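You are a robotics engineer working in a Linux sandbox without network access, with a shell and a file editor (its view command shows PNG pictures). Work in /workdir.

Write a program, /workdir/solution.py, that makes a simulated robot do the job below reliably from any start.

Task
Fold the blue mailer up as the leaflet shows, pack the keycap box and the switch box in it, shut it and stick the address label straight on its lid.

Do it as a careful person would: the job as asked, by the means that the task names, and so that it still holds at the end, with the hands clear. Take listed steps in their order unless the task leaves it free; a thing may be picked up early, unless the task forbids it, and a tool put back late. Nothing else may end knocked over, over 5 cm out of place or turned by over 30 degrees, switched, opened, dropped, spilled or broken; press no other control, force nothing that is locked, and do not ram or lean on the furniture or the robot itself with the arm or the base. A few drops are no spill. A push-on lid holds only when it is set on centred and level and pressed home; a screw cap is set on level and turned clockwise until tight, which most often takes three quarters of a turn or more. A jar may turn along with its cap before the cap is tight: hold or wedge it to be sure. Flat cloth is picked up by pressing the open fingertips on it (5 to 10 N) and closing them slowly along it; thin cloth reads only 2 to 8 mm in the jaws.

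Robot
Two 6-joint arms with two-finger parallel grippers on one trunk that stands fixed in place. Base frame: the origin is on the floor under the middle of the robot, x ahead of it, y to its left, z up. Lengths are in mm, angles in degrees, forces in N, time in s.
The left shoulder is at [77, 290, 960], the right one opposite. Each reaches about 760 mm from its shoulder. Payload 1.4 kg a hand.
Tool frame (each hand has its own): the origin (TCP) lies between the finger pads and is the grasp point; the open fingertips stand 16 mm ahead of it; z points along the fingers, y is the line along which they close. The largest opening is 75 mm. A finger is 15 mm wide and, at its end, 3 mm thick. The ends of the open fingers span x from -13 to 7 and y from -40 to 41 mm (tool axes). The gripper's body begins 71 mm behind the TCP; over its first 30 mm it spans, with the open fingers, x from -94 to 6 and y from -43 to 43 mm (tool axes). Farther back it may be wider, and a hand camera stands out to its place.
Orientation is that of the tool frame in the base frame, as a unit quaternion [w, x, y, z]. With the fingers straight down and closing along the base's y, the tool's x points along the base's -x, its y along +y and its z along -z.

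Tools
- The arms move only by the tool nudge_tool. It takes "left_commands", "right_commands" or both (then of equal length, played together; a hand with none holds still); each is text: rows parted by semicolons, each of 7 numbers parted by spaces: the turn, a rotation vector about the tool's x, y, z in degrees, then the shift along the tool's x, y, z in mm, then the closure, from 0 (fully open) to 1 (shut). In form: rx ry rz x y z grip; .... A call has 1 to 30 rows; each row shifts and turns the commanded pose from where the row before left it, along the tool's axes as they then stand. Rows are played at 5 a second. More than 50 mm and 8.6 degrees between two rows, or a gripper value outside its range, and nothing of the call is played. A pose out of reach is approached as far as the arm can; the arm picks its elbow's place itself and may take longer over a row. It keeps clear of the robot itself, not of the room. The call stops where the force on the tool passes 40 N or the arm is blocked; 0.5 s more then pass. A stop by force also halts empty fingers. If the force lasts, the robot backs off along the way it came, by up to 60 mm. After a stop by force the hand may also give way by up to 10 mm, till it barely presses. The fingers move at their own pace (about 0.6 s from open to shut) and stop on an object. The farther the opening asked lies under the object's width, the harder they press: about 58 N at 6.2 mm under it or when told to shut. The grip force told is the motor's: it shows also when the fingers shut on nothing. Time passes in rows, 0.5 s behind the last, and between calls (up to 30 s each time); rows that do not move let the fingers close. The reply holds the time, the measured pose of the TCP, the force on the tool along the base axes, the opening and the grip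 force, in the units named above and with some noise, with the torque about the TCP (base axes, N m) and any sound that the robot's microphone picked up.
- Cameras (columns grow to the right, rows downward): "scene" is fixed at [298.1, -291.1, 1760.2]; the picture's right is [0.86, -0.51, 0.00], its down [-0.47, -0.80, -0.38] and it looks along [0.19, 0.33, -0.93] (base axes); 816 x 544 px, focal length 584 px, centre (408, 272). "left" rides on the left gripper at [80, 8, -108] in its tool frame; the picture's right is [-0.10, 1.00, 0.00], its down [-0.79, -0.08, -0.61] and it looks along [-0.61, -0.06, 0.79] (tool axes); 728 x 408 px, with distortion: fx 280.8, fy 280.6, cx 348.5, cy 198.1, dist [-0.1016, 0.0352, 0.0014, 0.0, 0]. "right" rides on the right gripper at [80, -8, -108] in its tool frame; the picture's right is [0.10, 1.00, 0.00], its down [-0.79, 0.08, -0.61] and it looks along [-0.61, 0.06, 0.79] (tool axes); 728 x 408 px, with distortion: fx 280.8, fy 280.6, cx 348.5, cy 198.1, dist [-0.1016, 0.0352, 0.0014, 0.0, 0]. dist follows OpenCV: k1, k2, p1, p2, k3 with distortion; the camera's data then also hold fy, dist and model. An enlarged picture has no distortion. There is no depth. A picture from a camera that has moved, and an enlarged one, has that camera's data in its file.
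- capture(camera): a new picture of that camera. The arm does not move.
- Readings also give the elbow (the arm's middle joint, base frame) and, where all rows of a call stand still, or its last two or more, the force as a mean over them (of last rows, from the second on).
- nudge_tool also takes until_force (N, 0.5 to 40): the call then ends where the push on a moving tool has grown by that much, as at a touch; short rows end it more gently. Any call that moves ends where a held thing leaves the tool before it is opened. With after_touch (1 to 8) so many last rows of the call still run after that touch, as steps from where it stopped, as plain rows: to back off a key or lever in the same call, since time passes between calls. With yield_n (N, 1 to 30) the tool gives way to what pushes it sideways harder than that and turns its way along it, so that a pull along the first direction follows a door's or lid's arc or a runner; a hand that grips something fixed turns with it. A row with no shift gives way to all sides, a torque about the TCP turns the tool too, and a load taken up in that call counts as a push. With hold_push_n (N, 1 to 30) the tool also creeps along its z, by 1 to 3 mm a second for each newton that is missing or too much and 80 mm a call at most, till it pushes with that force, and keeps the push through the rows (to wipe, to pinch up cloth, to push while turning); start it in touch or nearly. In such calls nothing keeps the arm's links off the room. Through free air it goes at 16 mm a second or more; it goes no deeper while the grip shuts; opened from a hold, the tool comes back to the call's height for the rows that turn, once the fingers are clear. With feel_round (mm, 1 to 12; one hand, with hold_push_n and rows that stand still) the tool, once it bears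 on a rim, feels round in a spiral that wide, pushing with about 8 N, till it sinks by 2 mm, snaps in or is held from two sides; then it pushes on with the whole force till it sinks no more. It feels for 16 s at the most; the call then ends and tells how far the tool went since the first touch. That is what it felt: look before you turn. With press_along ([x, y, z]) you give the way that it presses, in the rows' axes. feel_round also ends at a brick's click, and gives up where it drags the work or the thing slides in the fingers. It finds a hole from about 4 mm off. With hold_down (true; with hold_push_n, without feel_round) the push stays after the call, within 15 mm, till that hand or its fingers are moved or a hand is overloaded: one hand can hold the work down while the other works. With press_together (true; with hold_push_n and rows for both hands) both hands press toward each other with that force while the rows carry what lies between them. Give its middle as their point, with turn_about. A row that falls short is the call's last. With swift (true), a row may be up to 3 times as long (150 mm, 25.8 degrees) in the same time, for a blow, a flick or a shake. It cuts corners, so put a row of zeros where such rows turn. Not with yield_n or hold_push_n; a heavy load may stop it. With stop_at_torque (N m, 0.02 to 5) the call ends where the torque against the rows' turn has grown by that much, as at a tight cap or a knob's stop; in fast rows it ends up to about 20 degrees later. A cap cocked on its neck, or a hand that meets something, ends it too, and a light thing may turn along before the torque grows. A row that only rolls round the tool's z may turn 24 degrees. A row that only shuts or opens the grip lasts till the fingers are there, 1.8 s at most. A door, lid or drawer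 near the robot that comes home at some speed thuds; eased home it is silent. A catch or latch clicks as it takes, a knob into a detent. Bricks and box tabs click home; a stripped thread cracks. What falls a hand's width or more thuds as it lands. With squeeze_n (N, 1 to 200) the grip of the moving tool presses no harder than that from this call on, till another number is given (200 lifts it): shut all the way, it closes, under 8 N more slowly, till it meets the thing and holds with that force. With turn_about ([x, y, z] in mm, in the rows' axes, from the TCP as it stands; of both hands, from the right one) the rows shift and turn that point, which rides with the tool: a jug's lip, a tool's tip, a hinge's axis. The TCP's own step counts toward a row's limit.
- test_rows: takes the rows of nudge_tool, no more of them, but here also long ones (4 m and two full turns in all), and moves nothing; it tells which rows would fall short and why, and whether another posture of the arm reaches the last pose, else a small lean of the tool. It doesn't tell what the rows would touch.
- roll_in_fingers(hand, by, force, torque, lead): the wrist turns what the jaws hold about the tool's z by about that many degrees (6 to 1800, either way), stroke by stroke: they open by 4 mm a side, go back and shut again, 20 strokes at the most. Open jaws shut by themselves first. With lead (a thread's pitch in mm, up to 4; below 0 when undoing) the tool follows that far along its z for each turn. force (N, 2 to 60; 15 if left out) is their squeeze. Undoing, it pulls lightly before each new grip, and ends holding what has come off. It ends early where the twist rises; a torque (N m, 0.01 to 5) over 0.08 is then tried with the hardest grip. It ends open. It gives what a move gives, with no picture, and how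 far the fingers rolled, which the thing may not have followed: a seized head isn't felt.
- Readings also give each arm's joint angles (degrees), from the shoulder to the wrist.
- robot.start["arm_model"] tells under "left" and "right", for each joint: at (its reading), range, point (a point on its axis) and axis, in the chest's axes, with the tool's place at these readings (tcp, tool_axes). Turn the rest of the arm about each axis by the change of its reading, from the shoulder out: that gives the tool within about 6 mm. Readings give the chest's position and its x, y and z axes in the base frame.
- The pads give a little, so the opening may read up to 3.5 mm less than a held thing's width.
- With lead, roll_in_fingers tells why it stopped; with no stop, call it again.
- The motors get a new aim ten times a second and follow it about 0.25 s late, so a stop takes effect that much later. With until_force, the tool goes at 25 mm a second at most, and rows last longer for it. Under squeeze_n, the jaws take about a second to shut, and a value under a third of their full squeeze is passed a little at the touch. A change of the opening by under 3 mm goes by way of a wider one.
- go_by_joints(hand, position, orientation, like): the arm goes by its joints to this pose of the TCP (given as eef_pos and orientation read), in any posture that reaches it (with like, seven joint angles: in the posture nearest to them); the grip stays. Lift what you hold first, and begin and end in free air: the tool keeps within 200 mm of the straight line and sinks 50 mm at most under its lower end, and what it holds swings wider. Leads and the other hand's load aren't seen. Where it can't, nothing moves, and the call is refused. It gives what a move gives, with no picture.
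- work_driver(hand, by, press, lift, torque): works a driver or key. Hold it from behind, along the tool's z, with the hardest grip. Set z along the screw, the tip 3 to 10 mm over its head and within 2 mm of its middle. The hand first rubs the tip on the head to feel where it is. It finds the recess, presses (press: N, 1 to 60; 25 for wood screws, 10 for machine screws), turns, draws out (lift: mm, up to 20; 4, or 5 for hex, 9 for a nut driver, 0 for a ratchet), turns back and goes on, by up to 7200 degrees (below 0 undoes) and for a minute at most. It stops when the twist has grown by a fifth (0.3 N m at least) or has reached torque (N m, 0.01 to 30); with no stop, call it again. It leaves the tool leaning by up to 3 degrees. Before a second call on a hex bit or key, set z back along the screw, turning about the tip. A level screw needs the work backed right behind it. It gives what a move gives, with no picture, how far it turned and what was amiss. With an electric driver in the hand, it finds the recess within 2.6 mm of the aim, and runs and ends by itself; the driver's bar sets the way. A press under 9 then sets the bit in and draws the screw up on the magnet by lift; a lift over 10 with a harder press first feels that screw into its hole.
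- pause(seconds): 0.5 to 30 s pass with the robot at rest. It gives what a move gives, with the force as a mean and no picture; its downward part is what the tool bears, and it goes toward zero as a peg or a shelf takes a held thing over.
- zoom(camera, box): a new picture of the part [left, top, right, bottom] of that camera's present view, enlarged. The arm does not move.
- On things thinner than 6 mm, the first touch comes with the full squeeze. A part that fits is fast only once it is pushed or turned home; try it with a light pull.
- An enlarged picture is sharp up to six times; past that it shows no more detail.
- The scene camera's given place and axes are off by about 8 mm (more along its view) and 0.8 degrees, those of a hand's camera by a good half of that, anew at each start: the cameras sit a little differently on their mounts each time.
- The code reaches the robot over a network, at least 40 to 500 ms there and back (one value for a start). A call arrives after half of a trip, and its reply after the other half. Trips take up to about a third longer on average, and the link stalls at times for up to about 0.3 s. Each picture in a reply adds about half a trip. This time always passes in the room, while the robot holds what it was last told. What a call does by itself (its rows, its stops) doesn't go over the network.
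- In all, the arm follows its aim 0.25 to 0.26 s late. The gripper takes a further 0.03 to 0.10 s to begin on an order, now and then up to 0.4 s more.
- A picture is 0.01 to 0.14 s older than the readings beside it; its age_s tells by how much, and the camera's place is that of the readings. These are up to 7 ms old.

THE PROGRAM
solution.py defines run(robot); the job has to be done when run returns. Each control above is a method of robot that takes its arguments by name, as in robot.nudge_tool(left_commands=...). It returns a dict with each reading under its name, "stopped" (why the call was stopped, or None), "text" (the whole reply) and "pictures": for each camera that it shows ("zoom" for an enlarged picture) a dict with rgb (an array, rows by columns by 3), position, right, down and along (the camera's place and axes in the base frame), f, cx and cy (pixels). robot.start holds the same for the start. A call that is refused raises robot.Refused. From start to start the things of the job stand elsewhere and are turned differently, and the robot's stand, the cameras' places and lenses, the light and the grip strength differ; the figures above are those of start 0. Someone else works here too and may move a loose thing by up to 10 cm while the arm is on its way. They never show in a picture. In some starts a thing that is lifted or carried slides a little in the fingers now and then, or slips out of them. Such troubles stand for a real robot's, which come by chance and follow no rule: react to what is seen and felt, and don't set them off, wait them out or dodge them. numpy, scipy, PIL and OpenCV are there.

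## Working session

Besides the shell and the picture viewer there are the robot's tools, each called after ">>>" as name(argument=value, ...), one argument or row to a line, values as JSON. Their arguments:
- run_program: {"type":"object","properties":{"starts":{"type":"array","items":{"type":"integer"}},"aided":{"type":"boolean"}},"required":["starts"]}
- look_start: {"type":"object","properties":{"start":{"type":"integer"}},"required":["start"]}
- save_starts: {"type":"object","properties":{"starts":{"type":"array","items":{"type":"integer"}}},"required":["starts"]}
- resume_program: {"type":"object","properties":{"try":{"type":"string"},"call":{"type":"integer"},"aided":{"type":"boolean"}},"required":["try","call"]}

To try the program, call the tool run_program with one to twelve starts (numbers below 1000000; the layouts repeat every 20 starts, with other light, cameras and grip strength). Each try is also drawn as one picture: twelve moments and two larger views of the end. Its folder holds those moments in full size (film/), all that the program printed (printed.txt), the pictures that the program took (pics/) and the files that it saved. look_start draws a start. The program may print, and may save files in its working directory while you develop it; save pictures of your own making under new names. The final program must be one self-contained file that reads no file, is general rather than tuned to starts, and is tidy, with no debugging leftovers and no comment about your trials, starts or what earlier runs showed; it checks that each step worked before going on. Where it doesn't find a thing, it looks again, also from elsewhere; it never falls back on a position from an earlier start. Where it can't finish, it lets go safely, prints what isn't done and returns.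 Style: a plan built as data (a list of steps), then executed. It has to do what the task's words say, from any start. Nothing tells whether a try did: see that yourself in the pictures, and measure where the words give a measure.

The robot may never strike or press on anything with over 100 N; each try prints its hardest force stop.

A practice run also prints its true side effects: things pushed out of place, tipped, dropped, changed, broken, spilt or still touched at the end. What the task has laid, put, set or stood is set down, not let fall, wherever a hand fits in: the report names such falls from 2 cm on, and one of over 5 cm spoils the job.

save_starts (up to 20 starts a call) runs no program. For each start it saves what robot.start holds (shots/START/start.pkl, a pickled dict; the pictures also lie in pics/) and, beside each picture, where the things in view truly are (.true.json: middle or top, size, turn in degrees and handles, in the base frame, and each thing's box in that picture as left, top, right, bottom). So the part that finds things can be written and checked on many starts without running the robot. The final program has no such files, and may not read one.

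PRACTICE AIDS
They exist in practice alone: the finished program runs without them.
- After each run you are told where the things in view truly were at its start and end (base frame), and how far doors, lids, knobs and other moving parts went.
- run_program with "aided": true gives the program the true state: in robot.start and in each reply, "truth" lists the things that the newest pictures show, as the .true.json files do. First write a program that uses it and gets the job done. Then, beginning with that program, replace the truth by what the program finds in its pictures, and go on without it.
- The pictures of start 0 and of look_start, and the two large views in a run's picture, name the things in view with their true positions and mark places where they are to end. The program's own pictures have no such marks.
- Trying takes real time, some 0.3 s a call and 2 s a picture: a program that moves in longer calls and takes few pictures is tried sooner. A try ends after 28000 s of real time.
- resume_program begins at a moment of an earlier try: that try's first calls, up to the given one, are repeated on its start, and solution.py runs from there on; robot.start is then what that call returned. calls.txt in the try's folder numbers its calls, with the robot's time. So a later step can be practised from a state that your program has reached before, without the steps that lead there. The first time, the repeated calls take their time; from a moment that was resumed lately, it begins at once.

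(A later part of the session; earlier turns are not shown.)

```bash
cd /workdir && ls && cp -r src src_v5 && wc -l src/* && cat mk && cat tmp/full.py && cat tmp/dev.py
```

```text
__pycache__
dry
last
mk
pics
runs
shots
show
solution.py
src
src_v1
src_v2
src_v3
src_v4
start0
sum
tmp
     1 src/ORDER
   141 src/belief.py
   328 src/bench.py
   134 src/find.py
   756 src/job.py
   121 src/kin.py
    87 src/model.py
   217 src/motion.py
   172 src/room.py
   264 src/strokes.py
   204 src/vision.py
  2425 total
#!/bin/bash
cd /workdir; (for f in $(cat src/ORDER); do cat src/$f; done; cat tmp/dev.py "$@") > solution.py; python3 -m py_compile solution.py; date
def run(robot):
    b=Job(Spy(robot))
    if steps(b,0,99,3): lab(b)

# ---- development helpers
import pickle,time,os,sys,traceback
np.set_printoptions(suppress=True,linewidth=200,precision=1)
cv2.setNumThreads(1)
_out=open('log.txt','w');L,R='left','right'
def say(*a): print(*a,file=_out,flush=True)
SHORT={'front wall':'front','back wall':'back','lid':'lid','tuck flap':'tuck'}
for _s in SIGN:
    for _a,_b in [('front ear','front ear'),('back ear','back ear'),('lid wing','wing'),('outer wall','outer'),('wall top','top'),('inner wall','inner')]: SHORT[f'{_s} {_a}']=f'{_s} {_b}'
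def abbr(n): return ''.join(w[0] for w in n.split()).upper() if ' ' in n else n
class Spy:
    def __init__(self,robot,n=0):
        self.r=robot;self.n=n;self.start=self.reply=robot.start;self.Refused=robot.Refused;self.t=0;self.fresh={}
    def __getattr__(self,k):
        f=getattr(self.r,k)
        def g(**kw):
            self.n+=1
            r=self.reply=f(**kw);self.t=r.get('t',self.t)
            if r.get('pictures'): self.fresh={t['name']:t for t in r.get('truth',[])}
            odd=[l for l in r['text'].splitlines() if k in('nudge_tool','go_by_joints','pause') and not l.startswith(('t:','left_','right_','chest','left joints allow','right joints allow','stops so far'))]
            if odd: say('   !',self.n,odd)
            return r
        return g
    def angles(self):
        A={SHORT[n[12:]]:t['now'] for n,t in self.fresh.items() if n[12:] in SHORT};m=self.fresh.get('blue mailer')
        for n,t in self.fresh.items():
            if n.endswith(' ear') and m and n.split()[3] not in A:
                s,w=n.split()[2:4];v=rot((0,0,-m['yaw']))@t['axis']*SIGN[s]*(1 if w=='back' else -1);A[w]=np.degrees(np.arctan2(v[2],v[1]*(1 if w=='back' else -1)))
        return A
def ints(v): return ','.join(f'{x:.0f}' for x in v)
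def cmp(b,label=''):
    m=b.robot.fresh.get('blue mailer');A=b.robot.angles();B=b.belief;last=b.__dict__.setdefault('shown',{})
    e=f"err {ints(B.get('mailer')-(*m['centre'][:2],m['yaw']))}"+(f" TILT {m['tilt']}" if m['tilt']>1 else '') if m else ''
    show=[k for k,v in B.angles().items() if abs(v-last.get(k,0))>2.5 or abs(A.get(k,v)-v)>3.5]
    say(' ',b.robot.n,label,ints(B.get('mailer')),e,' '.join(f'{abbr(k)}={b.angle(k):.0f}'+(f'/{A[k]:.0f}' if k in A else '') for k in show));last.update({k:b.angle(k) for k in show})
def hpeek(b,side,label='',w=80):
    b.picture(side,apply(b.tool(side),[(x,y,z) for x,z in((25,30),(-15,-15)) for y in(-w,w)]));cmp(b,f'hpeek {label} w={b.arms[side].opening}')
def peek(b,label=''): b.picture('scene',b.card(),40);cmp(b,f'peek {label}')
def where(b,side,label=''):
    a=b.arms[side];M=inv(a.frame)
    say('    ',side,label,'aim',ints(apply(M@a.aim.T,TIP)),'is',ints(apply(M@b.tool(side),TIP)),'lag',inverse(side,a.told)[0]-a.q,'w',a.opening,'F',ints(b.robot.reply.get(side+'_wrist_force',[])))
CLS={k:globals()[k] for k in('Block','Clutter','Job','Arm','Aim','Belief','View','Fit')}
def dump(o):
    if type(o).__name__ in CLS: return ('@',type(o).__name__,{k:dump(v) for k,v in o.__dict__.items() if k not in('robot','rgb','open')})
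    if isinstance(o,dict): return {k:dump(v) for k,v in o.items()}
    if isinstance(o,list): return [dump(v) for v in o]
    return o.astype(np.float32) if isinstance(o,np.ndarray) and o.size>20000 else o
def undump(o):
    if isinstance(o,tuple) and len(o)==3 and isinstance(o[0],str) and o[0]=='@':
        c=CLS[o[1]];x=c.__new__(c);x.__dict__.update({k:undump(v) for k,v in o[2].items()});return x
    if isinstance(o,dict): return {k:undump(v) for k,v in o.items()}
    if isinstance(o,list): return [undump(v) for v in o]
    return o
import gzip
def save(b,name):
    with gzip.open(f'ck_{name}.pkl','wb',1) as f: pickle.dump((b.robot.n,dump(b)),f)
    r=b.robot.reply
    open(f'ck_{name}.key','w').write(repr([float(b.robot.t),*[float(v) for a in b.arms.values() for v in a.q]]))
def auto(robot):
    import glob
    r=robot.start
    if 'left_eef_pos' not in r: r=robot.pause(seconds=0.5);extra=1
    else: extra=0
    q=np.concatenate([inverse(s,read_pose(r,s))[0] for s in SIGN])
    d,k=min((round(np.abs(np.array(eval(open(k).read()))[1:]-q).max(),1),k) for k in glob.glob('/workdir/runs/*/ck_*.key') if not FROM or int(k.split('ck_')[1][:-4]) in FROM)
    run,name=k.split('/')[-2],int(k.split('ck_')[1][:-4]);b=load(robot,run,name);b.robot.n+=extra;b.robot.t=r['t']
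    if d>0.3: say('BAD MATCH',d,k)
    return b,name
FROM=()
def load(robot,run,name):
    Arm.unsure=False;Bench.least_room=LEAST_ROOM;Job.cramped=False;Belief.locked=set()
    n,d=pickle.load(gzip.open(f'/workdir/runs/{run}/ck_{name}.pkl'));b=undump(d);b.robot=Spy(robot,n);b.doubts=[{}];return b
_pics=open('looks.pkl','wb')
def _wrap():
    look,picture,pinch,best=Bench.look,Body.picture,Bench.pinch,Bench.best_site
    def look2(b,name,*a,**k):
        r=look(b,name,*a,**k);f=b.belief.fit;cmp(b,f"{name[0]}{'' if r else ' UNSEEN'} {f.found}-{f.clashes}");return r
    def picture2(b,*a,**k):
        v=picture(b,*a,**k);pickle.dump(dict(n=b.robot.n,view=dump(v),gain=b.gains[v.name],open=cv2.imencode('.png',v.open)[1],belief=dump(b.belief),truth=b.robot.fresh,tools={s:b.tool(s) for s in SIGN}),_pics);_pics.flush();return v
    def pinch2(b,side,*a):
        w=pinch(b,side,*a)
        if PINCH: where(b,side,f'pinch {b.robot.n}')
        return w
    def best2(b,*a,**k):
        r=best(b,*a,**k)
        if r and sys._getframe(2).f_code.co_name=='carry' or r and r[1]<-3 and sys._getframe(2).f_code.co_name=='bring': say('   site',ints(r[0]),round(r[1]))
        return r
    Bench.look,Body.picture,Bench.pinch,Bench.best_site=look2,picture2,pinch2,best2
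    ch=Job.choose
    def ch2(b,*a,**k): r=ch(b,*a,**k);say('   chose',str(r).replace(' ','').replace('np.float64',''));return r
    Job.choose=ch2
_wrap();PINCH=1
def steps(b,first=0,last=99,tries=1):
    for i,(name,f,args) in list(enumerate(PLAN))[first:last+1]:
        say(f'## {i} {name} call {b.robot.n} t {b.robot.t} cpu {time.process_time():.0f}')
        if i>2: save(b,i)
        if b.robot.t>TMAX: say('TIME');return
        for k in range(tries):
            try:
                b.berth=NO_LOAD
                if k: b.recover()
                b.berth=NO_LOAD;f(b,*args);b.doubts=[{}];b.berth=NO_LOAD;b.least_room=LEAST_ROOM;break
            except Exception as e: b.cramped=isinstance(e,NoRoom);say('TROUBLE',i,repr(e),[f'{x.name}:{x.line[:40]}' for x in traceback.extract_tb(e.__traceback__)[1:4]])
        else: peek(b,'failed');return
    say(f'## {i+1} DONE call {b.robot.n} t {b.robot.t} cpu {time.process_time():.0f}');save(b,i+1);return 'ok'
def trace(b,side,l,*names):
    b.picture(side);m=b.robot.fresh.get('blue mailer',dict(centre=[0]*3,yaw=0,tilt=0));a=b.arms[side];M=inv(a.frame);w=a.opening;A=b.robot.angles()
    say('  ',b.robot.n,l,'aim',ints(apply(M@a.aim.T,TIP)),'is',ints(apply(M@b.tool(side),TIP)),'w',w,*[f'{abbr(n)}={A.get(n,-99):.0f}' for n in names],ints(m['centre']),m['yaw'],m['tilt'])
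def stepwise(test,*names):
    st=Bench.stroke
    def st2(b,side,aims,speed=80.):
        if test(side,aims,speed):
            for i,a in enumerate(aims): st(b,side,[a],speed);trace(b,side,i,*names)
        else: st(b,side,aims,speed)
    Bench.stroke=st2
def _wrap2():
    reset=Body.reset
    def r2(b,side,T):
        a=b.arms[side]
        if b.robot.n>3: say('   RESET',b.robot.n,side,inverse(side,a.told)[0]-a.q)
        reset(b,side,T)
    Body.reset=r2
_wrap2()
def relock(b):
    b.belief.locked=set()
    for s in SIGN:
        for c,a in zip([f'{s} {p}' for p in('outer','top','inner','front ear','back ear')]+['back'],(89.6,83,96,89.5,89.5,90.5)): b.belief.lock(c,a)
def stepwise2(test,*names,cam=lambda side:OTHER[side]):
    st=Bench.stroke
    def st2(b,side,aims,speed=80.):
        if test(side,aims,speed):
            for i,a in enumerate(aims):
                st(b,side,[a],speed);c=cam(side)
                b.picture(c,b.card(),40) if c=='scene' else b.picture(c)
                m=b.robot.fresh.get('blue mailer',dict(centre=[0]*3,yaw=0,tilt=0));arm=b.arms[side];M=inv(arm.frame);A=b.robot.angles()
                say('  ',b.robot.n,i,'aim',ints(apply(M@arm.aim.T,TIP)),'is',ints(apply(M@b.tool(side),TIP)),'w',arm.opening,*[f'{abbr(n)}={A.get(n,-99):.0f}' for n in names],ints(m['centre']),m['yaw'],m['tilt'])
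        else: st(b,side,aims,speed)
    Bench.stroke=st2
TMAX=1400
def lab(b,l=''):
    F=b.robot.fresh;t=F.get('address label');m=F.get('blue mailer')
    if t: say('     label',l,{k:v for k,v in t.items() if k in('centre','yaw','tilt')},*(['rel',ints(rot((0,0,-m['yaw']))@np.subtract(t['centre'],m['centre'])),t['yaw']-m['yaw']] if m else []),{abbr(k):round(v) for k,v in b.robot.angles().items() if k in('lid','front','tuck')})
```

```bash
cd /workdir && sed -n 1,420p src/job.py
```

```text
# ---------------------------------------------------------------- the steps

WALL_ANGLES = np.arange(0, 100, 2.0)
LID_OUTCOMES = [{"lid": angle, "tuck": 88 if angle > 60 else 66} for angle in (90, 72, 55, 38, 20)]


def box_block(name, top):
    size = BOXES[name][0]
    return Block(top @ pose(p=(0, 0, -size[2] / 2)), size)


def feeder_block(label):
    return Block(label @ pose(p=(0, LABEL_TO_FEEDER, -FEEDER[2] / 2)), FEEDER)


def while_held(side, aims, hold):
    """The work of making a stroke while the other hand has a hold."""
    return [(side, aims, hold.aim), (hold.side, hold.way, None)]


def label_work(pin, grip):
    side, _, lean = grip
    laying, other = label_laying(side, lean), OTHER[side]
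    return [(side, laying + [laying[-1].but(-40 * Y)], None), (other, label_hold(other, pin).way, laying[-1])]


class Job(Bench):
    """The steps of the job. Each raises Trouble unless it has seen, heard or felt that it worked."""

    def __init__(self, robot):
        super().__init__(robot)
        self.cramped = False
        self.shut_site = self.labelling = self.label_site = None

    def attempt(self, name, step, arguments, again=False):
        """Try a step once; gives whether it worked."""
        try:
            if again:
                self.recover()
            step(self, *arguments)
        except (Trouble, self.robot.Refused) as trouble:
            self.cramped = isinstance(trouble, NoRoom)
            print(f"Could not {name}: {trouble}.")
            return False
        finally:
            self.berth = NO_LOAD
        self.doubts, self.least_room = [{}], LEAST_ROOM
        return True

    def recover(self):
        """Get ready to try a step again."""
        self.belief.loosen("mailer", (10, 10, 4))
        if "clutter" in self.things and not self.locate():
            raise Trouble("the mailer can't be made out")
        self.doubts = [{}]
        if self.cramped:
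            self.clear_boxes(150)
            self.least_room -= 3

    def find_blank(self):
        for side in SIGN:
            self.reset(side, self.parking[side])
        view = self.picture("scene")
        T, _ = find_mailer(view, self.camera(view), standing(WORKSPACE), {}, 320, np.arange(-180, 180, 4))
        self.belief.expect("mailer", site_of(T), (8, 8, 3))
        if not self.look("scene"):
            raise Trouble("the flat mailer isn't in sight")
        self.survey(view)

    def survey(self, view=None):
        """Find what else stands on the table."""
        view = view or self.picture("scene")
        camera = self.camera(view)
        for name, (size, _) in BOXES.items():
            top, match = find_box(view, camera, standing(WORKSPACE, size[2]), name, 450)
            if match > 0.6:
                self.things[name] = box_block(name, top)
        label, match = find_label(view, camera, standing(WORKSPACE, FEEDER[2]), 420, np.arange(-180, 180, 6), True)
        if match > 0.72:
            self.things.update(feeder=feeder_block(label), label=Block(label, (*LABEL, 10)))
        panels = [apply(self.belief.mailer(), EDGES[name][0]) for name in PANELS]
        self.things["clutter"] = Clutter(view, camera, panels, [thing.corners() for name, thing in self.things.items() if name != "clutter"])

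    def find_things(self):
        """Survey the table anew, search for what is hidden, and slide boxes off the blank."""
        self.survey()
        hidden = [name for name in [*BOXES, "label"] if name not in self.things]
        for name in hidden:
            if name in BOXES:
                self.sight_box(name)
            else:
                self.sight_label()
        if hidden:
            self.let_go()
            self.survey()
        for _ in range(2):
            self.clear_boxes(8)

    def sight_fingertips(self, side):
        """Hold the open fingertips over the blank till the hand's camera sees them plainly."""
        for y, lean, azimuth in itertools.product((50, 0), (-8, 8, 22), (90, 60, 120, 20)):
            sight = 60 * np.tan(np.radians(31 + lean))
            aim = hand(side, (sight * sin(azimuth), y - sight * cos(azimuth), 60), (azimuth, 0, lean), JAWS)
            if self.margin(side, [aim], self.belief.mailer()) > 10:
                self.reach(side, [aim])
                if self.see_fingertips(side):
                    return
                self.look(side)
                self.belief.loosen(side + " mount", (1, 1, 1, 0.1, 0.1, 0.1))
        raise Trouble(f"the {side} hand's camera doesn't see the fingertips")

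    def calibrate(self, side):
        """Look at the blank from several sides, to learn where the hand truly is."""
        self.sight_fingertips(side)
        stances = itertools.product((-60, -15, 30, 75, 120), (-28, 0, 30), (-8, 15, 42))
        poses = np.array([self.belief.mailer() @ hand(side, (0, 60, 0), stance).back(100).T for stance in stances])
        joints, room = inverse(side, poses)[0], self.margin(side, [Aim(np.eye(4), JAWS)], poses)
        novelty = np.where(np.minimum(room, clearance(arm_balls(side, joints, JAWS), [TABLE]) - 15) > 12, 1000.0, -1)
        looks = int(self.look(side))
        for _ in range(10):
            novelty = np.minimum(novelty, np.linalg.norm((joints - self.arms[side].q) * (1, 1, 1, 1, 1.5, 0.4), axis=1))
            self.reach(side, [Aim(np.eye(4), JAWS)], poses[novelty.argmax()])
            looks += self.look(side)
            if looks > 5:
                return self.park(side)
        raise Trouble(f"the {side} hand's camera didn't see enough")

    def handles(self):
        """The holds by which the mailer can be moved as it now is: grips if there is room for one, else fingertips pressed on it."""
        grips = [wall_hold(side) for side in SIGN if self.angle("front") > 60]
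        grips += [lid_hold(side, lean, self.belief.angles()) for side in SIGN for lean in LID_LEANS
                  if self.angle("back") > 62 and self.angle(side + " wing") < 30]
        grips += [tuck_end_hold(side, lean, self.belief.angles()) for side in SIGN for lean in TUCK_LEANS
                  if "back" in self.belief.locked and self.angle("lid") < 30 < self.angle("tuck")]
        if self.angle("lid") > 75:
            return [top_hold(side) for side, arm in self.arms.items() if not len(arm.load)]
        if any(self.angle("back") > 30 or self.margin(grip.side, grip.way, self.belief.mailer()) > 0 for grip in grips):
            return grips
        return [floor_hold(side) for side in SIGN]

    def rate(self, work, *choices, dragged=False):
        """The best score that a site has for some work, and the arguments, one of each choice, that give it."""
        best, chosen = -40.0, None
        for arguments in itertools.product(*choices):
            site = self.site_for(work(*arguments), dragged, best + 1)
            if site:
                best, chosen = site.score, arguments
        return best, chosen

    def choose(self, work, *choices):
        """The arguments with which some work is best done; earlier ones count for more."""
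        _, chosen = self.rate(work, *choices, dragged=not any(self.exits.values()) and self.handles()[0].force > 0)
        if chosen is None:
            raise NoRoom
        return chosen

    def shift(self, work, place):
        """Move the mailer to a site for some work; in two stages if no handle can be reached both here and there."""
        def move(handle, work):
            self.take_hold(handle)
            self.carry(handle.side, work + [(handle.side, handle.way, None)])
            self.leave(handle.side)

        handles, frames = self.handles(), np.array([self.belief.mailer(), standing(place)])
        rooms = np.array([self.margin(handle.side, handle.way, frames) for handle in handles]).clip(max=16)
        for i in np.argsort(-rooms.min(1), kind="stable"):
            handle = handles[i]
            if rooms[i, 0] > self.least_room and self.site_for(work + [(handle.side, handle.way, None)], handle.force > 0):
                return move(handle, work)
        first, last = (handles[i] for i in (rooms + rooms[:, ::-1] / 20).argmax(0))
        move(first, [(last.side, last.way, None)])
        move(last, work)

    def bring(self, work, hold=None):
        """Move the mailer to where there is room for some work, and take a hold on it there. Gives whether it had to be moved."""
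        work = work + ([(hold.side, hold.way, None)] if hold else [])
        now, handles = self.belief.mailer(), self.handles()
        site = self.site_for(work, handles[0].force > 0)
        if not site:
            raise NoRoom
        carries = hold and any(np.allclose(hold.aim.T, handle.aim.T) for handle in handles) and self.margin(hold.side, hold.way, now) > 3
        elsewhere = not np.allclose(site.place, site_of(now))
        if elsewhere and not carries:
            self.shift(work, site.place)
        if hold:
            self.take_hold(hold)
        if carries:
            self.carry(hold.side, work)
        return elsewhere

    def bend_flap(self, flap, enough, tilts):
        """Nip a flap between its edge and its crease and lever it up, a little higher each time."""
        def work(tilt, x, side):
            return [(side, nip_landing(side, flap, x)[::3] + [nip(side, flap, x, tilt)], None)]

        manners = itertools.cycle(((-5, 12), (-4, 10), (-5.5, 14), (-4.5, 8), (-3.3, 12), (-6.5, 12)))
        slant, squeeze = next(manners)
        for count in range(20):
            before = self.angle(flap)
            if before >= enough:
                return
            if not count or self.site_for(work(tilt, x, side), stay=True).room < self.least_room:
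                tilt, x, side = self.choose(work, tilts, (25, -25), SIGN)
                self.bring(work(tilt, x, side))
                self.approach(side, nip_landing(side, flap, x))
            landing, levering = nip_landing(side, flap, x, slant), nip_levering(side, flap, x, slant, tilt)
            self.reach(side, landing + levering[::5])
            self.exits[side] = [(0, 0, 0), (0, 0, 55)]
            self.stroke(side, landing, 100)
            if before < 12:
                self.grasp(side, levering[0], squeeze, 44)
            opening = min(self.pinch(side, levering, squeeze) + 10, JAWS)
            self.stroke(side, [levering[-1].but(3 * Z, opening), levering[-1].but(15 * Z, opening), landing[0]], 150)
            self.exits[side] = []
            self.belief.loosen(flap, 10)
            self.inspect(side, {flap: WALL_ANGLES})
            if self.angle(flap) < before + 3:
                slant, squeeze = next(manners)
        raise Trouble("the flap doesn't stay up")

    def raise_front(self):
        """Push the front wall in as far as it goes, so that it springs back to upright."""
        def work(stance, lean, side):
            return while_held(side, front_push(side, lean, now)[::2], braced_hold(OTHER[side], stance))

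        now = self.angle("front")
        stance, lean, side = self.choose(work, ((15, 48, 5), (0, 36, -5)), (16, 28), SIGN)
        way = front_push(side, lean, now)
        self.bring(work(stance, lean, side), braced_hold(OTHER[side], stance))
        self.approach(side, way)
        self.doubts = [{"front": angle} for angle in (20, 40, 60, 80)]
        self.belief.expect("front", 82, 6)
        self.stroke(side, way[:-4], 50)
        for aim in way[-4:]:
            self.stroke(side, [aim], 50)
        self.wait(6)
        self.stroke(side, [way[-5].but(-4 * Y), way[-5].but((0, -20, 45))], 300)
        self.leave(OTHER[side])
        self.confirm(side, ["front"], 75, 96, "the front wall leans out")

    def lead_lid(self, first, last, seconds):
        """Lead the lid by its tuck flap along a part of its arc, keep it there and come back with it."""
        def work(stance, lean, side, first=first, last=last):
            return while_held(side, lid_arc(side, lean)[last:first:-2], flap_hold(OTHER[side], stance))

        def gripping(side):
            return [(side, tuck_hold(side, self.belief.angles()).way, None)]

        choices = ((0, 32, 22), (0, 32, -5)), (3, 18)
        side = next((side for side, arm in self.arms.items() if self.exits[side] and not arm.aim.force.any()), None)
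        if not side:
            side = max(SIGN, key=lambda side: self.rate(gripping, [side])[0] + self.rate(work, *choices, [side], [4], [11])[0])
            self.bring([], tuck_hold(side, self.belief.angles()))
        stance, lean, _ = self.choose(work, *choices, [side])
        arc = lid_arc(side, lean)
        self.carry(side, work(stance, lean, side))
        self.take_hold(flap_hold(OTHER[side], stance))
        self.doubts = [{"back": back, "lid": 4, "tuck": tuck} for back in (0, 20, 40, 60, 80) for tuck in (10, 50)]
        self.stroke(side, arc[first:last + 1], 100)
        self.wait(seconds)
        self.stroke(side, [aim.but() for aim in arc[last - 1:last // 2:-1]], 150)
        return side

    def lift_lid(self):
        """Bend the back wall till the lid stays clear of the table."""
        side = self.lead_lid(0, 7, 2)
        for crease, angle, spread in (("back", 58, 5), ("lid", 3, 4), ("tuck", 47, 5)):
            self.belief.expect(crease, angle, spread)
        self.park(OTHER[side])

    def raise_back(self):
        """Lead the lid over to the front as far as it goes, so that the back wall springs back to upright."""
        side = self.lead_lid(4, 11, 9)
        self.exits[side] = [(0, 0, 0), (0, -22, 55)]
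        self.leave(side)
        for crease, angle, spread in (("back", 80, 5), ("lid", 6, 4), ("tuck", 12, 10)):
            self.belief.expect(crease, angle, spread)
        self.leave(OTHER[side])
        self.peer(side, apply(self.belief.mailer(), (0, 0, 70)))
        self.confirm(side, ["back"], 74, 96, "the back wall leans out")

    def fold_ears(self, side):
        """Sweep the ears of one side in, while the other hand holds the front wall upright."""
        other = OTHER[side]
        held = wall_grip(other, 88).but(force=(0, 0, -4))
        sweeps = {"front": ear_sweep(side, "front", 88), "back": ear_sweep(side, "back", self.angle("back"))}
        self.bring([(side, sweeps["front"] + sweeps["back"], held)], wall_hold(other))
        self.stroke(other, [held])
        self.belief.expect("front", 88, 2)
        for wall, sweep in sweeps.items():
            ear = f"{side} {wall} ear"
            if self.angle(ear) < 82:
                self.approach(side, sweep)
                self.stroke(side, sweep)
                self.wait(4)
                self.stroke(side, [aim.but() for aim in sweep[-2:3:-1]] + [sweep[4].but(mirrored(side, (30, 0, 50)))], 150)
                self.belief.expect(ear, 90, 8)
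                self.belief.loosen("mailer", (2, 2, 1.5))
        self.leave(other)
        self.belief.expect("front", 81, 2)
        self.belief.expect("back", 68, 5)
        self.peer(other, apply(self.belief.mailer(), mirrored(side, (30, 0, 50))))
        self.confirm(other, [f"{side} {wall} ear" for wall in sweeps], 80, 120, "an ear sprang back")

    def press_home(self, side):
        """Squeeze a rolled side flat, ease the jaws till it swells a little, and slide them down it till its tab is heard to click."""
        clicks = self.clicks
        for count in range(6):
            if count:
                self.pinch(side, [side_grip(side, 11)] * 6, 60)
                self.stroke(side, [side_grip(side, 11, 14), side_grip(side, 26, 14)])
            tight = self.pinch(side, [side_grip(side, 21)] * 6, 60)
            if tight < 5:
                break
            for squeeze in (7, 5, 3.5):
                if self.pinch(side, [side_grip(side, 21)] * 2, squeeze) > tight + 0.25:
                    break
            with contextlib.suppress(Stopped):
                self.stroke(side, [side_grip(side, height, 0, force) for height, force in ((15, 3), (10, 8), (9, 13), (9, 13), (9, 13))], 40)
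            if self.clicks > clicks:
                return
        raise Trouble("the side's tab didn't click home")

    def fold_side(self, side):
        """Tip the mailer by its lid, get under a side's flap, roll it over the ears and push it home."""
        def held(lean):
            """The lid stays back till the flap is past its wing."""
            back = self.angle("back")
            return lid_grip(other, lean, back, min(self.angle("lid"), 86 - back))

        def upright(lean):
            return lid_grip(other, lean, 89, 11 * first).but(force=-0.5 * Z)

        def straightening(lean):
            return [lid_grip(other, lean, 90, lid) for lid in ((-19, 0) if first else (0,))]

        def work(lean):
            return [(side, under + roll[:-4:2], held(lean)), (side, roll[-5::2] + [side_grip(side, 9, 0, 10)], upright(lean)),
                    (other, [held(lean).placed(side_lifted(side)), upright(lean), *straightening(lean)] + lid_hold(other, lean, self.belief.angles()).way, None)]

        other, creases = OTHER[side], [f"{side} {part}" for part in ("outer", "top", "inner")]
        flat, roll = bool(self.angle(side + " outer") < 20), flap_roll(side, self.angle(side + " inner") > 25)
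        first, under = "back" not in self.belief.locked, under_flap(side) if flat else [roll[0].back(40)]
        lean, = self.choose(work, LID_LEANS)
        self.bring(work(lean), lid_hold(other, lean, self.belief.angles()))
        self.reach(side, under)
        if flat:
            self.stroke(other, [held(lean).placed(side_lifted(side))])
            self.stroke(side, under)
        self.stroke(other, [held(lean).but(force=-0.5 * Z)])
        self.doubts = [dict(zip(creases, angles)) for angles in ((3, 1, 1), (40, 2, 2), (53, 47, 57), (90, 81, 99))]
        self.lead(side, under[-1:] + roll[:-4], 60)
        self.stroke(other, [upright(lean)])
        self.stroke(side, roll[-4:], 60)
        self.exits[side] = [(0, 0, 4), (0, -25, 70)]
        self.press_home(side)
        self.doubts = [{}]
        for crease, angle in zip(creases + ["back", side + " front ear", side + " back ear"], (89.6, 83, 96, 90.5, 89.5, 89.5)):
            self.belief.lock(crease, angle)
        self.stroke(other, straightening(lean), 120)
        self.belief.expect("lid", 0, 3)
        self.leave(side)
        self.leave(other)
        self.inspect(side)

    def views_of_table(self, name):
        """Pictures in which a thing may show, each with the site that it looks at: first the scene camera's, then the hands'."""
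        self.unshade(apply(standing(WORKSPACE), np.mgrid[-350:351:50, -250:251:50, 0:1].reshape(3, -1).T), 0.05)
        yield self.picture("scene"), WORKSPACE
        last = [self.things[name].T[:2, 3]] if name in self.things else []
        places = last + [apply(self.belief.mailer(), 140 * Y)[:2], (500, 220), (500, -220), (300, 220), (300, -220)]
        for (x, y), skip in itertools.product(places, (2, 0)):
            side = "left" if y > 0 else "right"
            if self.peer(side, (x, y, TABLE_Z), 200, skip):
                yield self.picture(side), (x, y, -90)

    def sight_box(self, name):
        for view, site in self.views_of_table(name):
            top, match = find_box(view, self.camera(view), standing(site, BOXES[name][0][2]), name, 450)
            if match > 0.6:
                self.things[name] = box_block(name, top)
                return
        raise Trouble(f"the {name} isn't in sight")

    def approach_box(self, name, side, aim, frame):
        """Reach an aim over a box and see from there where the box is."""
        self.reach(side, [aim.but(opening=70)], frame)
        view = self.picture(side)
        top, match = find_box(view, self.camera(view), standing(site_of(frame), BOXES[name][0][2]), name, 130)
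        if match < 0.55 or np.abs(wrap(site_of(top) - site_of(frame))).max() > 20:
            raise Trouble(f"the {name} isn't where it was")
        self.things[name], self.arms[side].frame = box_block(name, top), standing(site_of(top))

    def box_shifts(self, name):
        """The shifts that take a box along a clear way to an open place; the first is none."""
        def free(shifts):
            points = apply(standing(site_of(self.things[name].T) + shifts, 10), rim)
            return np.min([block.distance(points).min(-1) for block in blocks] + [self.support(points)], 0)

        blocks, shifts = self.blocks(but=name), np.mgrid[-160:161:20, -160:161:20, 0:1].reshape(3, -1).T
        rim = np.mgrid[-1:2, -2:3, 0:1].reshape(3, -1).T * np.divide(BOXES[name][0], (2, 4, 1))
        clear = np.min([free(share * shifts) for share in np.linspace(0.1, 0.9, 6)], 0) > min(free(0) - 1, 12)
        return np.r_[[(0, 0, 0)], shifts[clear & (free(shifts) > 12)]]

    def slide_box(self, name, worth):
        """Drag a box under the fingertips, to the site that is worth most."""
        def room(hold, shifts):
            return self.margin(hold.side, hold.way, standing(now + shifts), blocks=blocks)

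        now, blocks, shifts = site_of(self.things[name].T), self.blocks(but=name), self.box_shifts(name)
        values = worth(now + shifts) - np.linalg.norm(shifts, axis=1) / 20
        stances = itertools.product(range(-90, 181, 30), (0, -20, 20), (0, -20, 20, 40))
        holds = [box_press(side, stance, y) for stance in stances for side in SIGN for y in (0, -15, 15)]
        holds = sorted(holds, key=lambda hold: -min(room(hold, 0), 14) - hold.aim.T[2, 3] / 8)[:24:2]
        rooms = np.array([np.min([room(hold, share * shifts) for share in np.linspace(0, 1, 4)], 0).clip(max=14) for hold in holds])
        row, column = np.unravel_index((np.minimum(rooms, 5 * rooms) + values).argmax(), rooms.shape)
        hold, shift = holds[row], shifts[column]
        if rooms[row, column] < 3 * self.least_room:
```

```bash
cd /workdir && sed -n 420,760p src/job.py
```

```text
        if rooms[row, column] < 3 * self.least_room:
            raise Trouble(f"the {name} can't be reached")
        if shift.any():
            self.approach_box(name, hold.side, hold.way[0], standing(now))
            self.close_on(hold)
            self.drag(hold.side, now, now + shift)
            self.things[name].T[:3, 3] += shift
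            self.leave(hold.side)
            self.sight_box(name)

    def set_aside(self, name):
        """Lift a box and set it down out of the mailer's way, where it can be picked up again."""
        side, frame, lean = self.grip_for(name, "left")
        shifts, card = self.box_shifts(name), np.concatenate([self.card(), apply(standing(USUAL_SITE), card_points({}))])
        away = cdist((frame[:3, 3] + shifts)[:, :2], card[:, :2]).min(1).clip(max=140)
        rooms = self.margin(side, box_picking(side, lean), standing(site_of(frame) + shifts), blocks=self.box_obstacles(name))
        shift = shifts[(away / 4 + 2 * rooms.clip(max=16) - np.linalg.norm(shifts, axis=1) / 20).argmax()]
        if shift.any():
            self.pick_box(name, side, frame, lean)
            self.arms[side].origin = self.arms[side].origin.but(shift)
            self.let_go()
            self.sight_box(name)
            self.inspect("scene")

    def clear_boxes(self, distance):
        """Set those boxes aside that lie within a distance of the mailer."""
        for name in BOXES:
            if name in self.things and not self.is_packed(name) and self.things[name].distance(self.card()).min() < distance:
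                self.sight_box(name)
                self.set_aside(name)
        self.berth = NO_LOAD

    def is_packed(self, name):
        corners = apply(inv(self.belief.mailer()) @ self.things[name].T, rectangle(*BOXES[name][0][:2]))
        return (np.abs(corners[:, :2]) < (79, 56)).all()

    def pick_box(self, name, side, frame, lean):
        size, aim, arm = BOXES[name][0], box_grip(side, lean, 70), self.arms[side]
        self.approach_box(name, side, aim.but(45 * Z), frame)
        self.stroke(side, [aim.but(30 * Z), aim], 100)
        self.settle(side)
        if abs(self.grasp(side, aim.but(opening=0), 16, 30) - size[0]) > 4:
            self.stroke(side, [aim, aim.but(45 * Z)], 200)
            raise Trouble(f"the {name} isn't between the jaws")
        arm.load, arm.origin = Block(inv(arm.aim.T) @ self.things.pop(name).T, size).balls(), arm.aim
        self.stroke(side, [aim.but(35 * Z, 0)])

    def put_box(self, name, side, way):
        arm = self.arms[side]
        self.approach(side, way)
        if arm.opening < BOXES[name][0][0] - 5:
            arm.load = NO_LOAD
            raise Trouble(f"the {name} slipped out")
        self.stroke(side, way)
        self.release(side, arm.frame[:3, :3] @ (0, -15, 80))
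        self.belief.loosen("mailer", (6, 6, 3))

    def box_obstacles(self, name, mailer=True):
        """What the hand that picks a box up has to keep clear of. A flat blank isn't in its way."""
        return self.blocks(but=name) if mailer and self.angle("front") > 20 else [self.things[other] for other in self.things if other != name]

    def grip_for(self, name, half, slides=3):
        """The hand, frame and lean with which a box can be picked up. The mailer gives way to that grip; else the box is slid."""
        def rooms(sites, mailer=True):
            blocks = self.box_obstacles(name, mailer)
            return np.array([self.margin(side, box_picking(side, lean), standing(sites + turn * Z), blocks=blocks) for side, turn, lean in grips])

        def best(mailer):
            site = site_of(self.things[name].T)
            side, turn, lean = grips[(rooms(site, mailer).clip(max=15) + rooms(site).clip(max=15) / 20).argmax()]
            frame = standing(site + turn * Z)
            self.berth = np.concatenate([self.balls(side, aim.placed(frame)) for aim in box_picking(side, lean)])
            return rooms(site, mailer).max(), (side, frame, lean)

        grips = list(itertools.product((half, OTHER[half]), (0, 180), (33, 27, 40)))
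        if best(True)[0] < 8 <= best(False)[0]:
            with contextlib.suppress(NoRoom):
                self.bring([])
        for _ in range(slides):
            if best(True)[0] < 8:
                self.slide_box(name, lambda sites: rooms(sites).max(0).clip(max=25))
        room, grip = best(True)
        if slides and room < 0:
            raise Trouble(f"the {name} can't be gripped")
        return grip

    def pack(self, name, half):
        """Lay a box in one half of the mailer."""
        size = BOXES[name][0]
        if name in self.things and not self.is_packed(name):
            self.grip_for(name, half, slides=0)
        self.sight_box(name)
        for _ in range(4):
            if self.is_packed(name):
                del self.things[name]
                return
            side, frame, lean = self.grip_for(name, half)
            way = box_lowering(side, lean, size, half)
            if self.margin(side, way, self.belief.mailer()) < 4 and self.bring([(side, way, None)]):
                self.sight_box(name)
                continue
            self.pick_box(name, side, frame, lean)
            self.put_box(name, side, way)
            self.peer(side, apply(self.belief.mailer(), (0, 0, 50)))
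            self.inspect(side)
            view = self.picture(side)
            top, match = find_box(view, self.camera(view), self.belief.mailer() @ pose(p=(0, 0, size[2] + CARD / 2)), name, 40)
            self.things[name] = box_block(name, top)
            if match < 0.5:
                self.sight_box(name)
        raise Trouble(f"the {name} doesn't lie in the mailer")

    def fold_tuck(self):
        """Lean the lid forward and sweep its tuck flap over with one finger."""
        def leaning(lean, side):
            return lid_grip(OTHER[side], lean, 90, 17).but(force=-2 * Z)

        def work(lean, side):
            held = leaning(lean, side)
            return [(side, tuck_sweep(side, 16), held), (OTHER[side], [held] + lid_hold(OTHER[side], lean, self.belief.angles()).way, None)]

        lean, side = self.choose(work, (69, -48), SIGN)
        other, sweep = OTHER[side], tuck_sweep(side, 16)
        self.bring(work(lean, side), lid_hold(other, lean, self.belief.angles()))
        self.doubts = [{"lid": 8, "tuck": tuck} for tuck in (5, 35, 65)]
        self.stroke(other, [leaning(lean, side)])
        self.belief.expect("lid", 20, 3)
        self.belief.loosen("mailer", (4, 4, 2))
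        self.look("scene")
        self.reach(side, sweep)
        self.stroke(side, sweep, 70)
        self.exits[side] = [(0, 0, 0), (0, 0, 60)]
        self.wait(2)
        self.leave(side, JAWS)
        self.leave(other)
        self.belief.expect("lid", 10, 5)
        self.belief.expect("tuck", 66, 6)
        self.confirm(other, ["tuck"], 50, 100, "the tuck flap sprang back")

    def fold_wing(self, side):
        """Sweep a wing round and pinch it to the lid. The other hand keeps the lid back, so that the wing clears the side wall."""
        def held(lean):
            return tuck_grip(other, lean, lid, self.angle("tuck")).but(force=-1.5 * Z)

        def work(lean, other_lean):
            return [(side, wing_sweep(side, lean, lid)[::2] + wing_exit(side, lean, lid), held(other_lean)),
                    (other, [held(other_lean)] + tuck_end_hold(other, other_lean, self.belief.angles()).way, None)]

        other, wing, lid = OTHER[side], side + " wing", self.angle("lid") - 4
        lean, other_lean = self.choose(work, LID_LEANS, TUCK_LEANS)
        sweep, shut = wing_sweep(side, lean, lid), wing_grip(side, lean, lid)
        self.bring(work(lean, other_lean), tuck_end_hold(other, other_lean, self.belief.angles()))
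        self.stroke(other, [held(other_lean)])
        self.approach(side, sweep)
        self.doubts = [{"lid": 6, wing: angle} for angle in (0, 50, 96)]
        self.lead(side, sweep, 70)
        self.pinch(side, [sweep[-1].toward(shut, share) for share in np.linspace(0.15, 1, 7)], 200)
        self.wait(1.5)
        self.stroke(side, wing_exit(side, lean, lid), 120)
        self.leave(other)
        self.belief.expect(wing, 95, 6)
        self.belief.expect("lid", 6, 4)
        self.confirm(other, [wing], 84, 120, "the wing sprang back")

    def tuck_in(self):
        """Take the lid and its bent tuck flap between the fingertips, and lead them down till the flap is behind the front wall."""
        def work(side):
            return [(side, tuck_sweep(side, lid, tuck) + lid_closing(side, lid) + front_squaring(side), None)]

        lid, tuck = self.angle("lid"), self.angle("tuck")
        side, = self.choose(work, SIGN)
        self.bring(work(side))
        self.approach(side, tuck_sweep(side, lid, tuck) + lid_closing(side, lid))
        self.doubts = LID_OUTCOMES
        self.stroke(side, tuck_sweep(side, lid, tuck), 60)
        self.stroke(side, lid_closing(side, lid), 60)
        self.exits[side] = [(0, 0, 4), (0, 0, 60)]
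        return side

    def lid_is_down(self, side):
        """Whether a look along the lid from low at one side shows no card above the walls."""
        aims = [hand(side, (70, -40, 85), (azimuth, 0, lean), JAWS) for lean in (40, 28) for azimuth in (90, 70)]
        aim = max(aims, key=lambda aim: min(self.margin(side, [aim], self.belief.mailer()), 8))
        with contextlib.suppress(Trouble):
            self.reach(side, [aim])
            view = self.picture(side)
            above = apply(self.belief.mailer(), mirrored(side, np.mgrid[-66:-55:5, -44:-33:5, 70:71].reshape(3, -1).T))
            pixels = view.project(apply(inv(self.camera(view)), above))[None]
            return (view.shows(pixels) & ~is_blue(view.sample(pixels))).mean() > 0.6
        return False

    def shut(self):
        """Tuck the lid in, keep it pressed, and see that it stays down by itself."""
        if self.angle("lid") < 62:
            side = self.tuck_in()
        else:
            side = max(SIGN, key=lambda side: self.margin(side, squaring_hold(side).way, self.belief.mailer()))
            self.take_hold(squaring_hold(side))
        self.doubts = LID_OUTCOMES
        self.stroke(side, front_squaring(side))
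        self.wait(5)
        self.leave(side, 60)
        self.belief.loosen("mailer", (8, 8, 3))
        self.inspect(side, outcomes=LID_OUTCOMES)
        if self.angle("lid") < 62 or not (self.lid_is_down(side) or self.lid_is_down(OTHER[side])):
            raise Trouble("the lid isn't shut")
        for crease, angle in (("lid", 91), ("tuck", 88), ("left wing", 95), ("right wing", 95)):
            self.belief.lock(crease, angle)
        self.shut_site = self.belief.get("mailer").copy()

    def sight_label(self):
        for view, site in self.views_of_table("label"):
            label, match = find_label(view, self.camera(view), standing(site, FEEDER[2]), 420, np.arange(-180, 180, 6), True)
            if match > 0.72:
                self.things.update(feeder=feeder_block(label), label=Block(label, (*LABEL, 10)))
                return
        raise Trouble("the label isn't in sight")

    def peel_label(self, side, stance):
        """Scoop the label's free end up with the lower finger, pinch it and peel it off the feeder."""
        def sighting():
            view = self.picture(side)
            return find_label(view, self.camera(view), self.things["label"].T, 20, np.arange(-12, 13, 4))

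        arm, scoop = self.arms[side], label_scoop(side, stance)
        self.reach(side, scoop, self.things["label"].T)
        arm.frame, match = sighting()
        if match < 0.55:
            raise Trouble("the label isn't where it was")
        self.stroke(side, scoop[1:3], 60)
        self.settle(side)
        self.stroke(side, scoop[3:], 40)
        self.pinch(side, [label_grip(side, stance, -25, z, opening) for z, opening in ((4, 20), (6, 14), (7, 9), (8, 4), (9, 0), (9, 0), (9, 0))], 20)
        self.stroke(side, [label_grip(side, stance, -20, 35), label_grip(side, stance, -25, 75)], 40)
        if sighting()[1] > 0.55:
            raise Trouble("the label stayed on the feeder")
        hanging = arm.frame @ pose(rot((-95 - stance[1], 0, 0)), (0, -25, 75)) @ pose(p=27 * Y)
        arm.load, arm.origin = Block(inv(arm.aim.T) @ hanging, self.things.pop("label").size).balls(), None

    def take_label(self):
        """Take the label in a grip with which it can be laid on the lid. A lid by which the mailer was dragged is shut anew."""
        def room(grip):
            side, tilt, lean = grip
            blocks = [thing for name, thing in self.things.items() if name not in ("label", "feeder")]
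            return self.margin(side, label_scoop(side, (90, tilt, lean)), self.things["label"].T, blocks=blocks)

        self.sight_label()
        grips = itertools.product(SIGN, (-58, -52, -45), range(-30, 41, 10))
        grips = sorted(grips, key=lambda grip: abs(grip[2] - 10) / 8 + grip[1] / 3 - min(room(grip), 12))
        self.labelling = self.choose(label_work, PIN_STANCES, [grip for grip in grips[:5] if room(grip) > self.least_room])
        side, tilt, lean = self.labelling[1]
        self.bring(label_work(*self.labelling))
        if np.linalg.norm((self.belief.get("mailer") - self.shut_site)[:2]) > 10:
            self.shut()
        self.peel_label(side, (90, tilt, lean))

    def label_on_lid(self):
        """Where the label lies on the lid, and how far it is turned."""
        lid = self.belief.mailer() @ pose(p=LID_TOP * Z)
        for name in ("scene", *SIGN):
            if name == "scene" or self.peer(name, lid[:3, 3]):
                view = self.picture(name, self.card() if name == "scene" else None, 30)
                label, match = find_label(view, self.camera(view), lid, 50, np.arange(-40, 41, 4))
                if match > 0.55:
                    return site_of(inv(lid) @ label)
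        raise Trouble("the label isn't on the lid")

    def lay_label(self):
        """Lay the label on the lid, and pin it there with the other hand while the jaws let go."""
        pin, (side, _, lean) = self.labelling
        arm, other, laying = self.arms[side], OTHER[side], label_laying(side, lean)
        if len(arm.load):
            if self.site_for(label_work(*self.labelling), stay=True).room < 2 * self.least_room:
                self.bring(label_work(*self.labelling))
            self.approach(side, laying)
            self.stroke(side, laying, 40)
            arm.load, self.exits[side] = NO_LOAD, [(0, 0, 0), (0, -9, -5), (0, -31, 0), (0, -40, 35)]
            with contextlib.suppress(Trouble):
                self.reach(other, label_hold(other, pin).way, arm.frame)
                self.close_on(label_hold(other, pin))
            self.stroke(side, [laying[-1].but(opening=10)], 40)
            self.park(side)
        self.let_go()
        self.inspect("scene")
        self.label_site = self.label_on_lid()

    def press_label(self):
        """Press the label on from end to end, and see that it lies straight."""
        x, y, _ = self.label_site
        for along in (26, 0, -26):
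            presses = [top_hold(side, x, y + along, 34, 6) for side in SIGN]
            press = max(presses, key=lambda press: min(self.margin(press.side, press.way, self.belief.mailer()), 6))
            self.take_hold(press)
            self.leave(press.side)
        self.let_go()
        self.inspect("scene")
        if (np.abs(self.label_on_lid()) > (41, 11, 6)).any():
            raise Trouble("the label doesn't lie straight on the lid")


PLAN = [
    ("find the mailer", Job.find_blank, ()),
    ("calibrate the left arm", Job.calibrate, ("left",)),
    ("calibrate the right arm", Job.calibrate, ("right",)),
    ("find the boxes and the label", Job.find_things, ()),
    ("bend the front wall's edge up", Job.bend_flap, ("front", 11, (22, 18))),
    ("raise the front wall", Job.raise_front, ()),
    ("stand the tuck flap up", Job.bend_flap, ("tuck", 48, (40, 30))),
    ("lift the lid", Job.lift_lid, ()),
    ("raise the back wall", Job.raise_back, ()),
    ("fold the left ears in", Job.fold_ears, ("left",)),
    ("fold the right ears in", Job.fold_ears, ("right",)),
    ("fold the left side", Job.fold_side, ("left",)),
    ("fold the right side", Job.fold_side, ("right",)),
    ("pack the keycap box", Job.pack, ("keycap box", "left")),
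    ("pack the switch box", Job.pack, ("switch box", "right")),
    ("fold the tuck flap over", Job.fold_tuck, ()),
    ("fold the right wing in", Job.fold_wing, ("right",)),
    ("fold the left wing in", Job.fold_wing, ("left",)),
    ("shut the lid", Job.shut, ()),
    ("take the label", Job.take_label, ()),
    ("lay the label on the lid", Job.lay_label, ()),
    ("press the label on", Job.press_label, ()),
]


TRIES = 6


def run(robot):
    job = Job(robot)
    for number, (name, step, arguments) in enumerate(PLAN):
        if not any(job.attempt(name, step, arguments, again=count > 0) for count in range(TRIES)):
            job.attempt("let go", Job.let_go, ())
            print("Not done: " + "; ".join(name for name, _, _ in PLAN[number:]) + ".")
            return
    print("Done: the mailer is folded, packed, shut and labelled.")
```

```bash
cd /workdir && ./mk tmp/full.py && cat sum && cat show
```

```text
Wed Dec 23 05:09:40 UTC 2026
#!/bin/bash
cd /workdir; n=${B:-$(ls runs | tail -1 | cut -c1-3)}; date
for d in runs/${n}_*; do echo "${d#runs/}: $(grep '^##' $d/log.txt | tail -1)"; grep -E 'TROUBLE|^   !' $d/log.txt | grep -v "heard: click'\]\|left the tool" | cut -c1-${W:-230} | sed 's/^ */      /'; done
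#!/bin/bash
# show logs of the newest batch (or batch $B), from step $1 on, for starts $2...
cd /workdir; n=${B:-$(ls runs | tail -1 | cut -c1-3)}; from=$1; shift; date
for d in $(if [ $# = 0 ]; then ls -d runs/${n}_*; else for s in "$@"; do echo runs/${n}_start$s; done; fi); do echo "=== $d"; sed -n "/^## $from /,/^## ${TO:-99} /p" $d/log.txt | grep -Ev "${SKIP:-XXXX}" | cut -c1-${W:-200}; done
```

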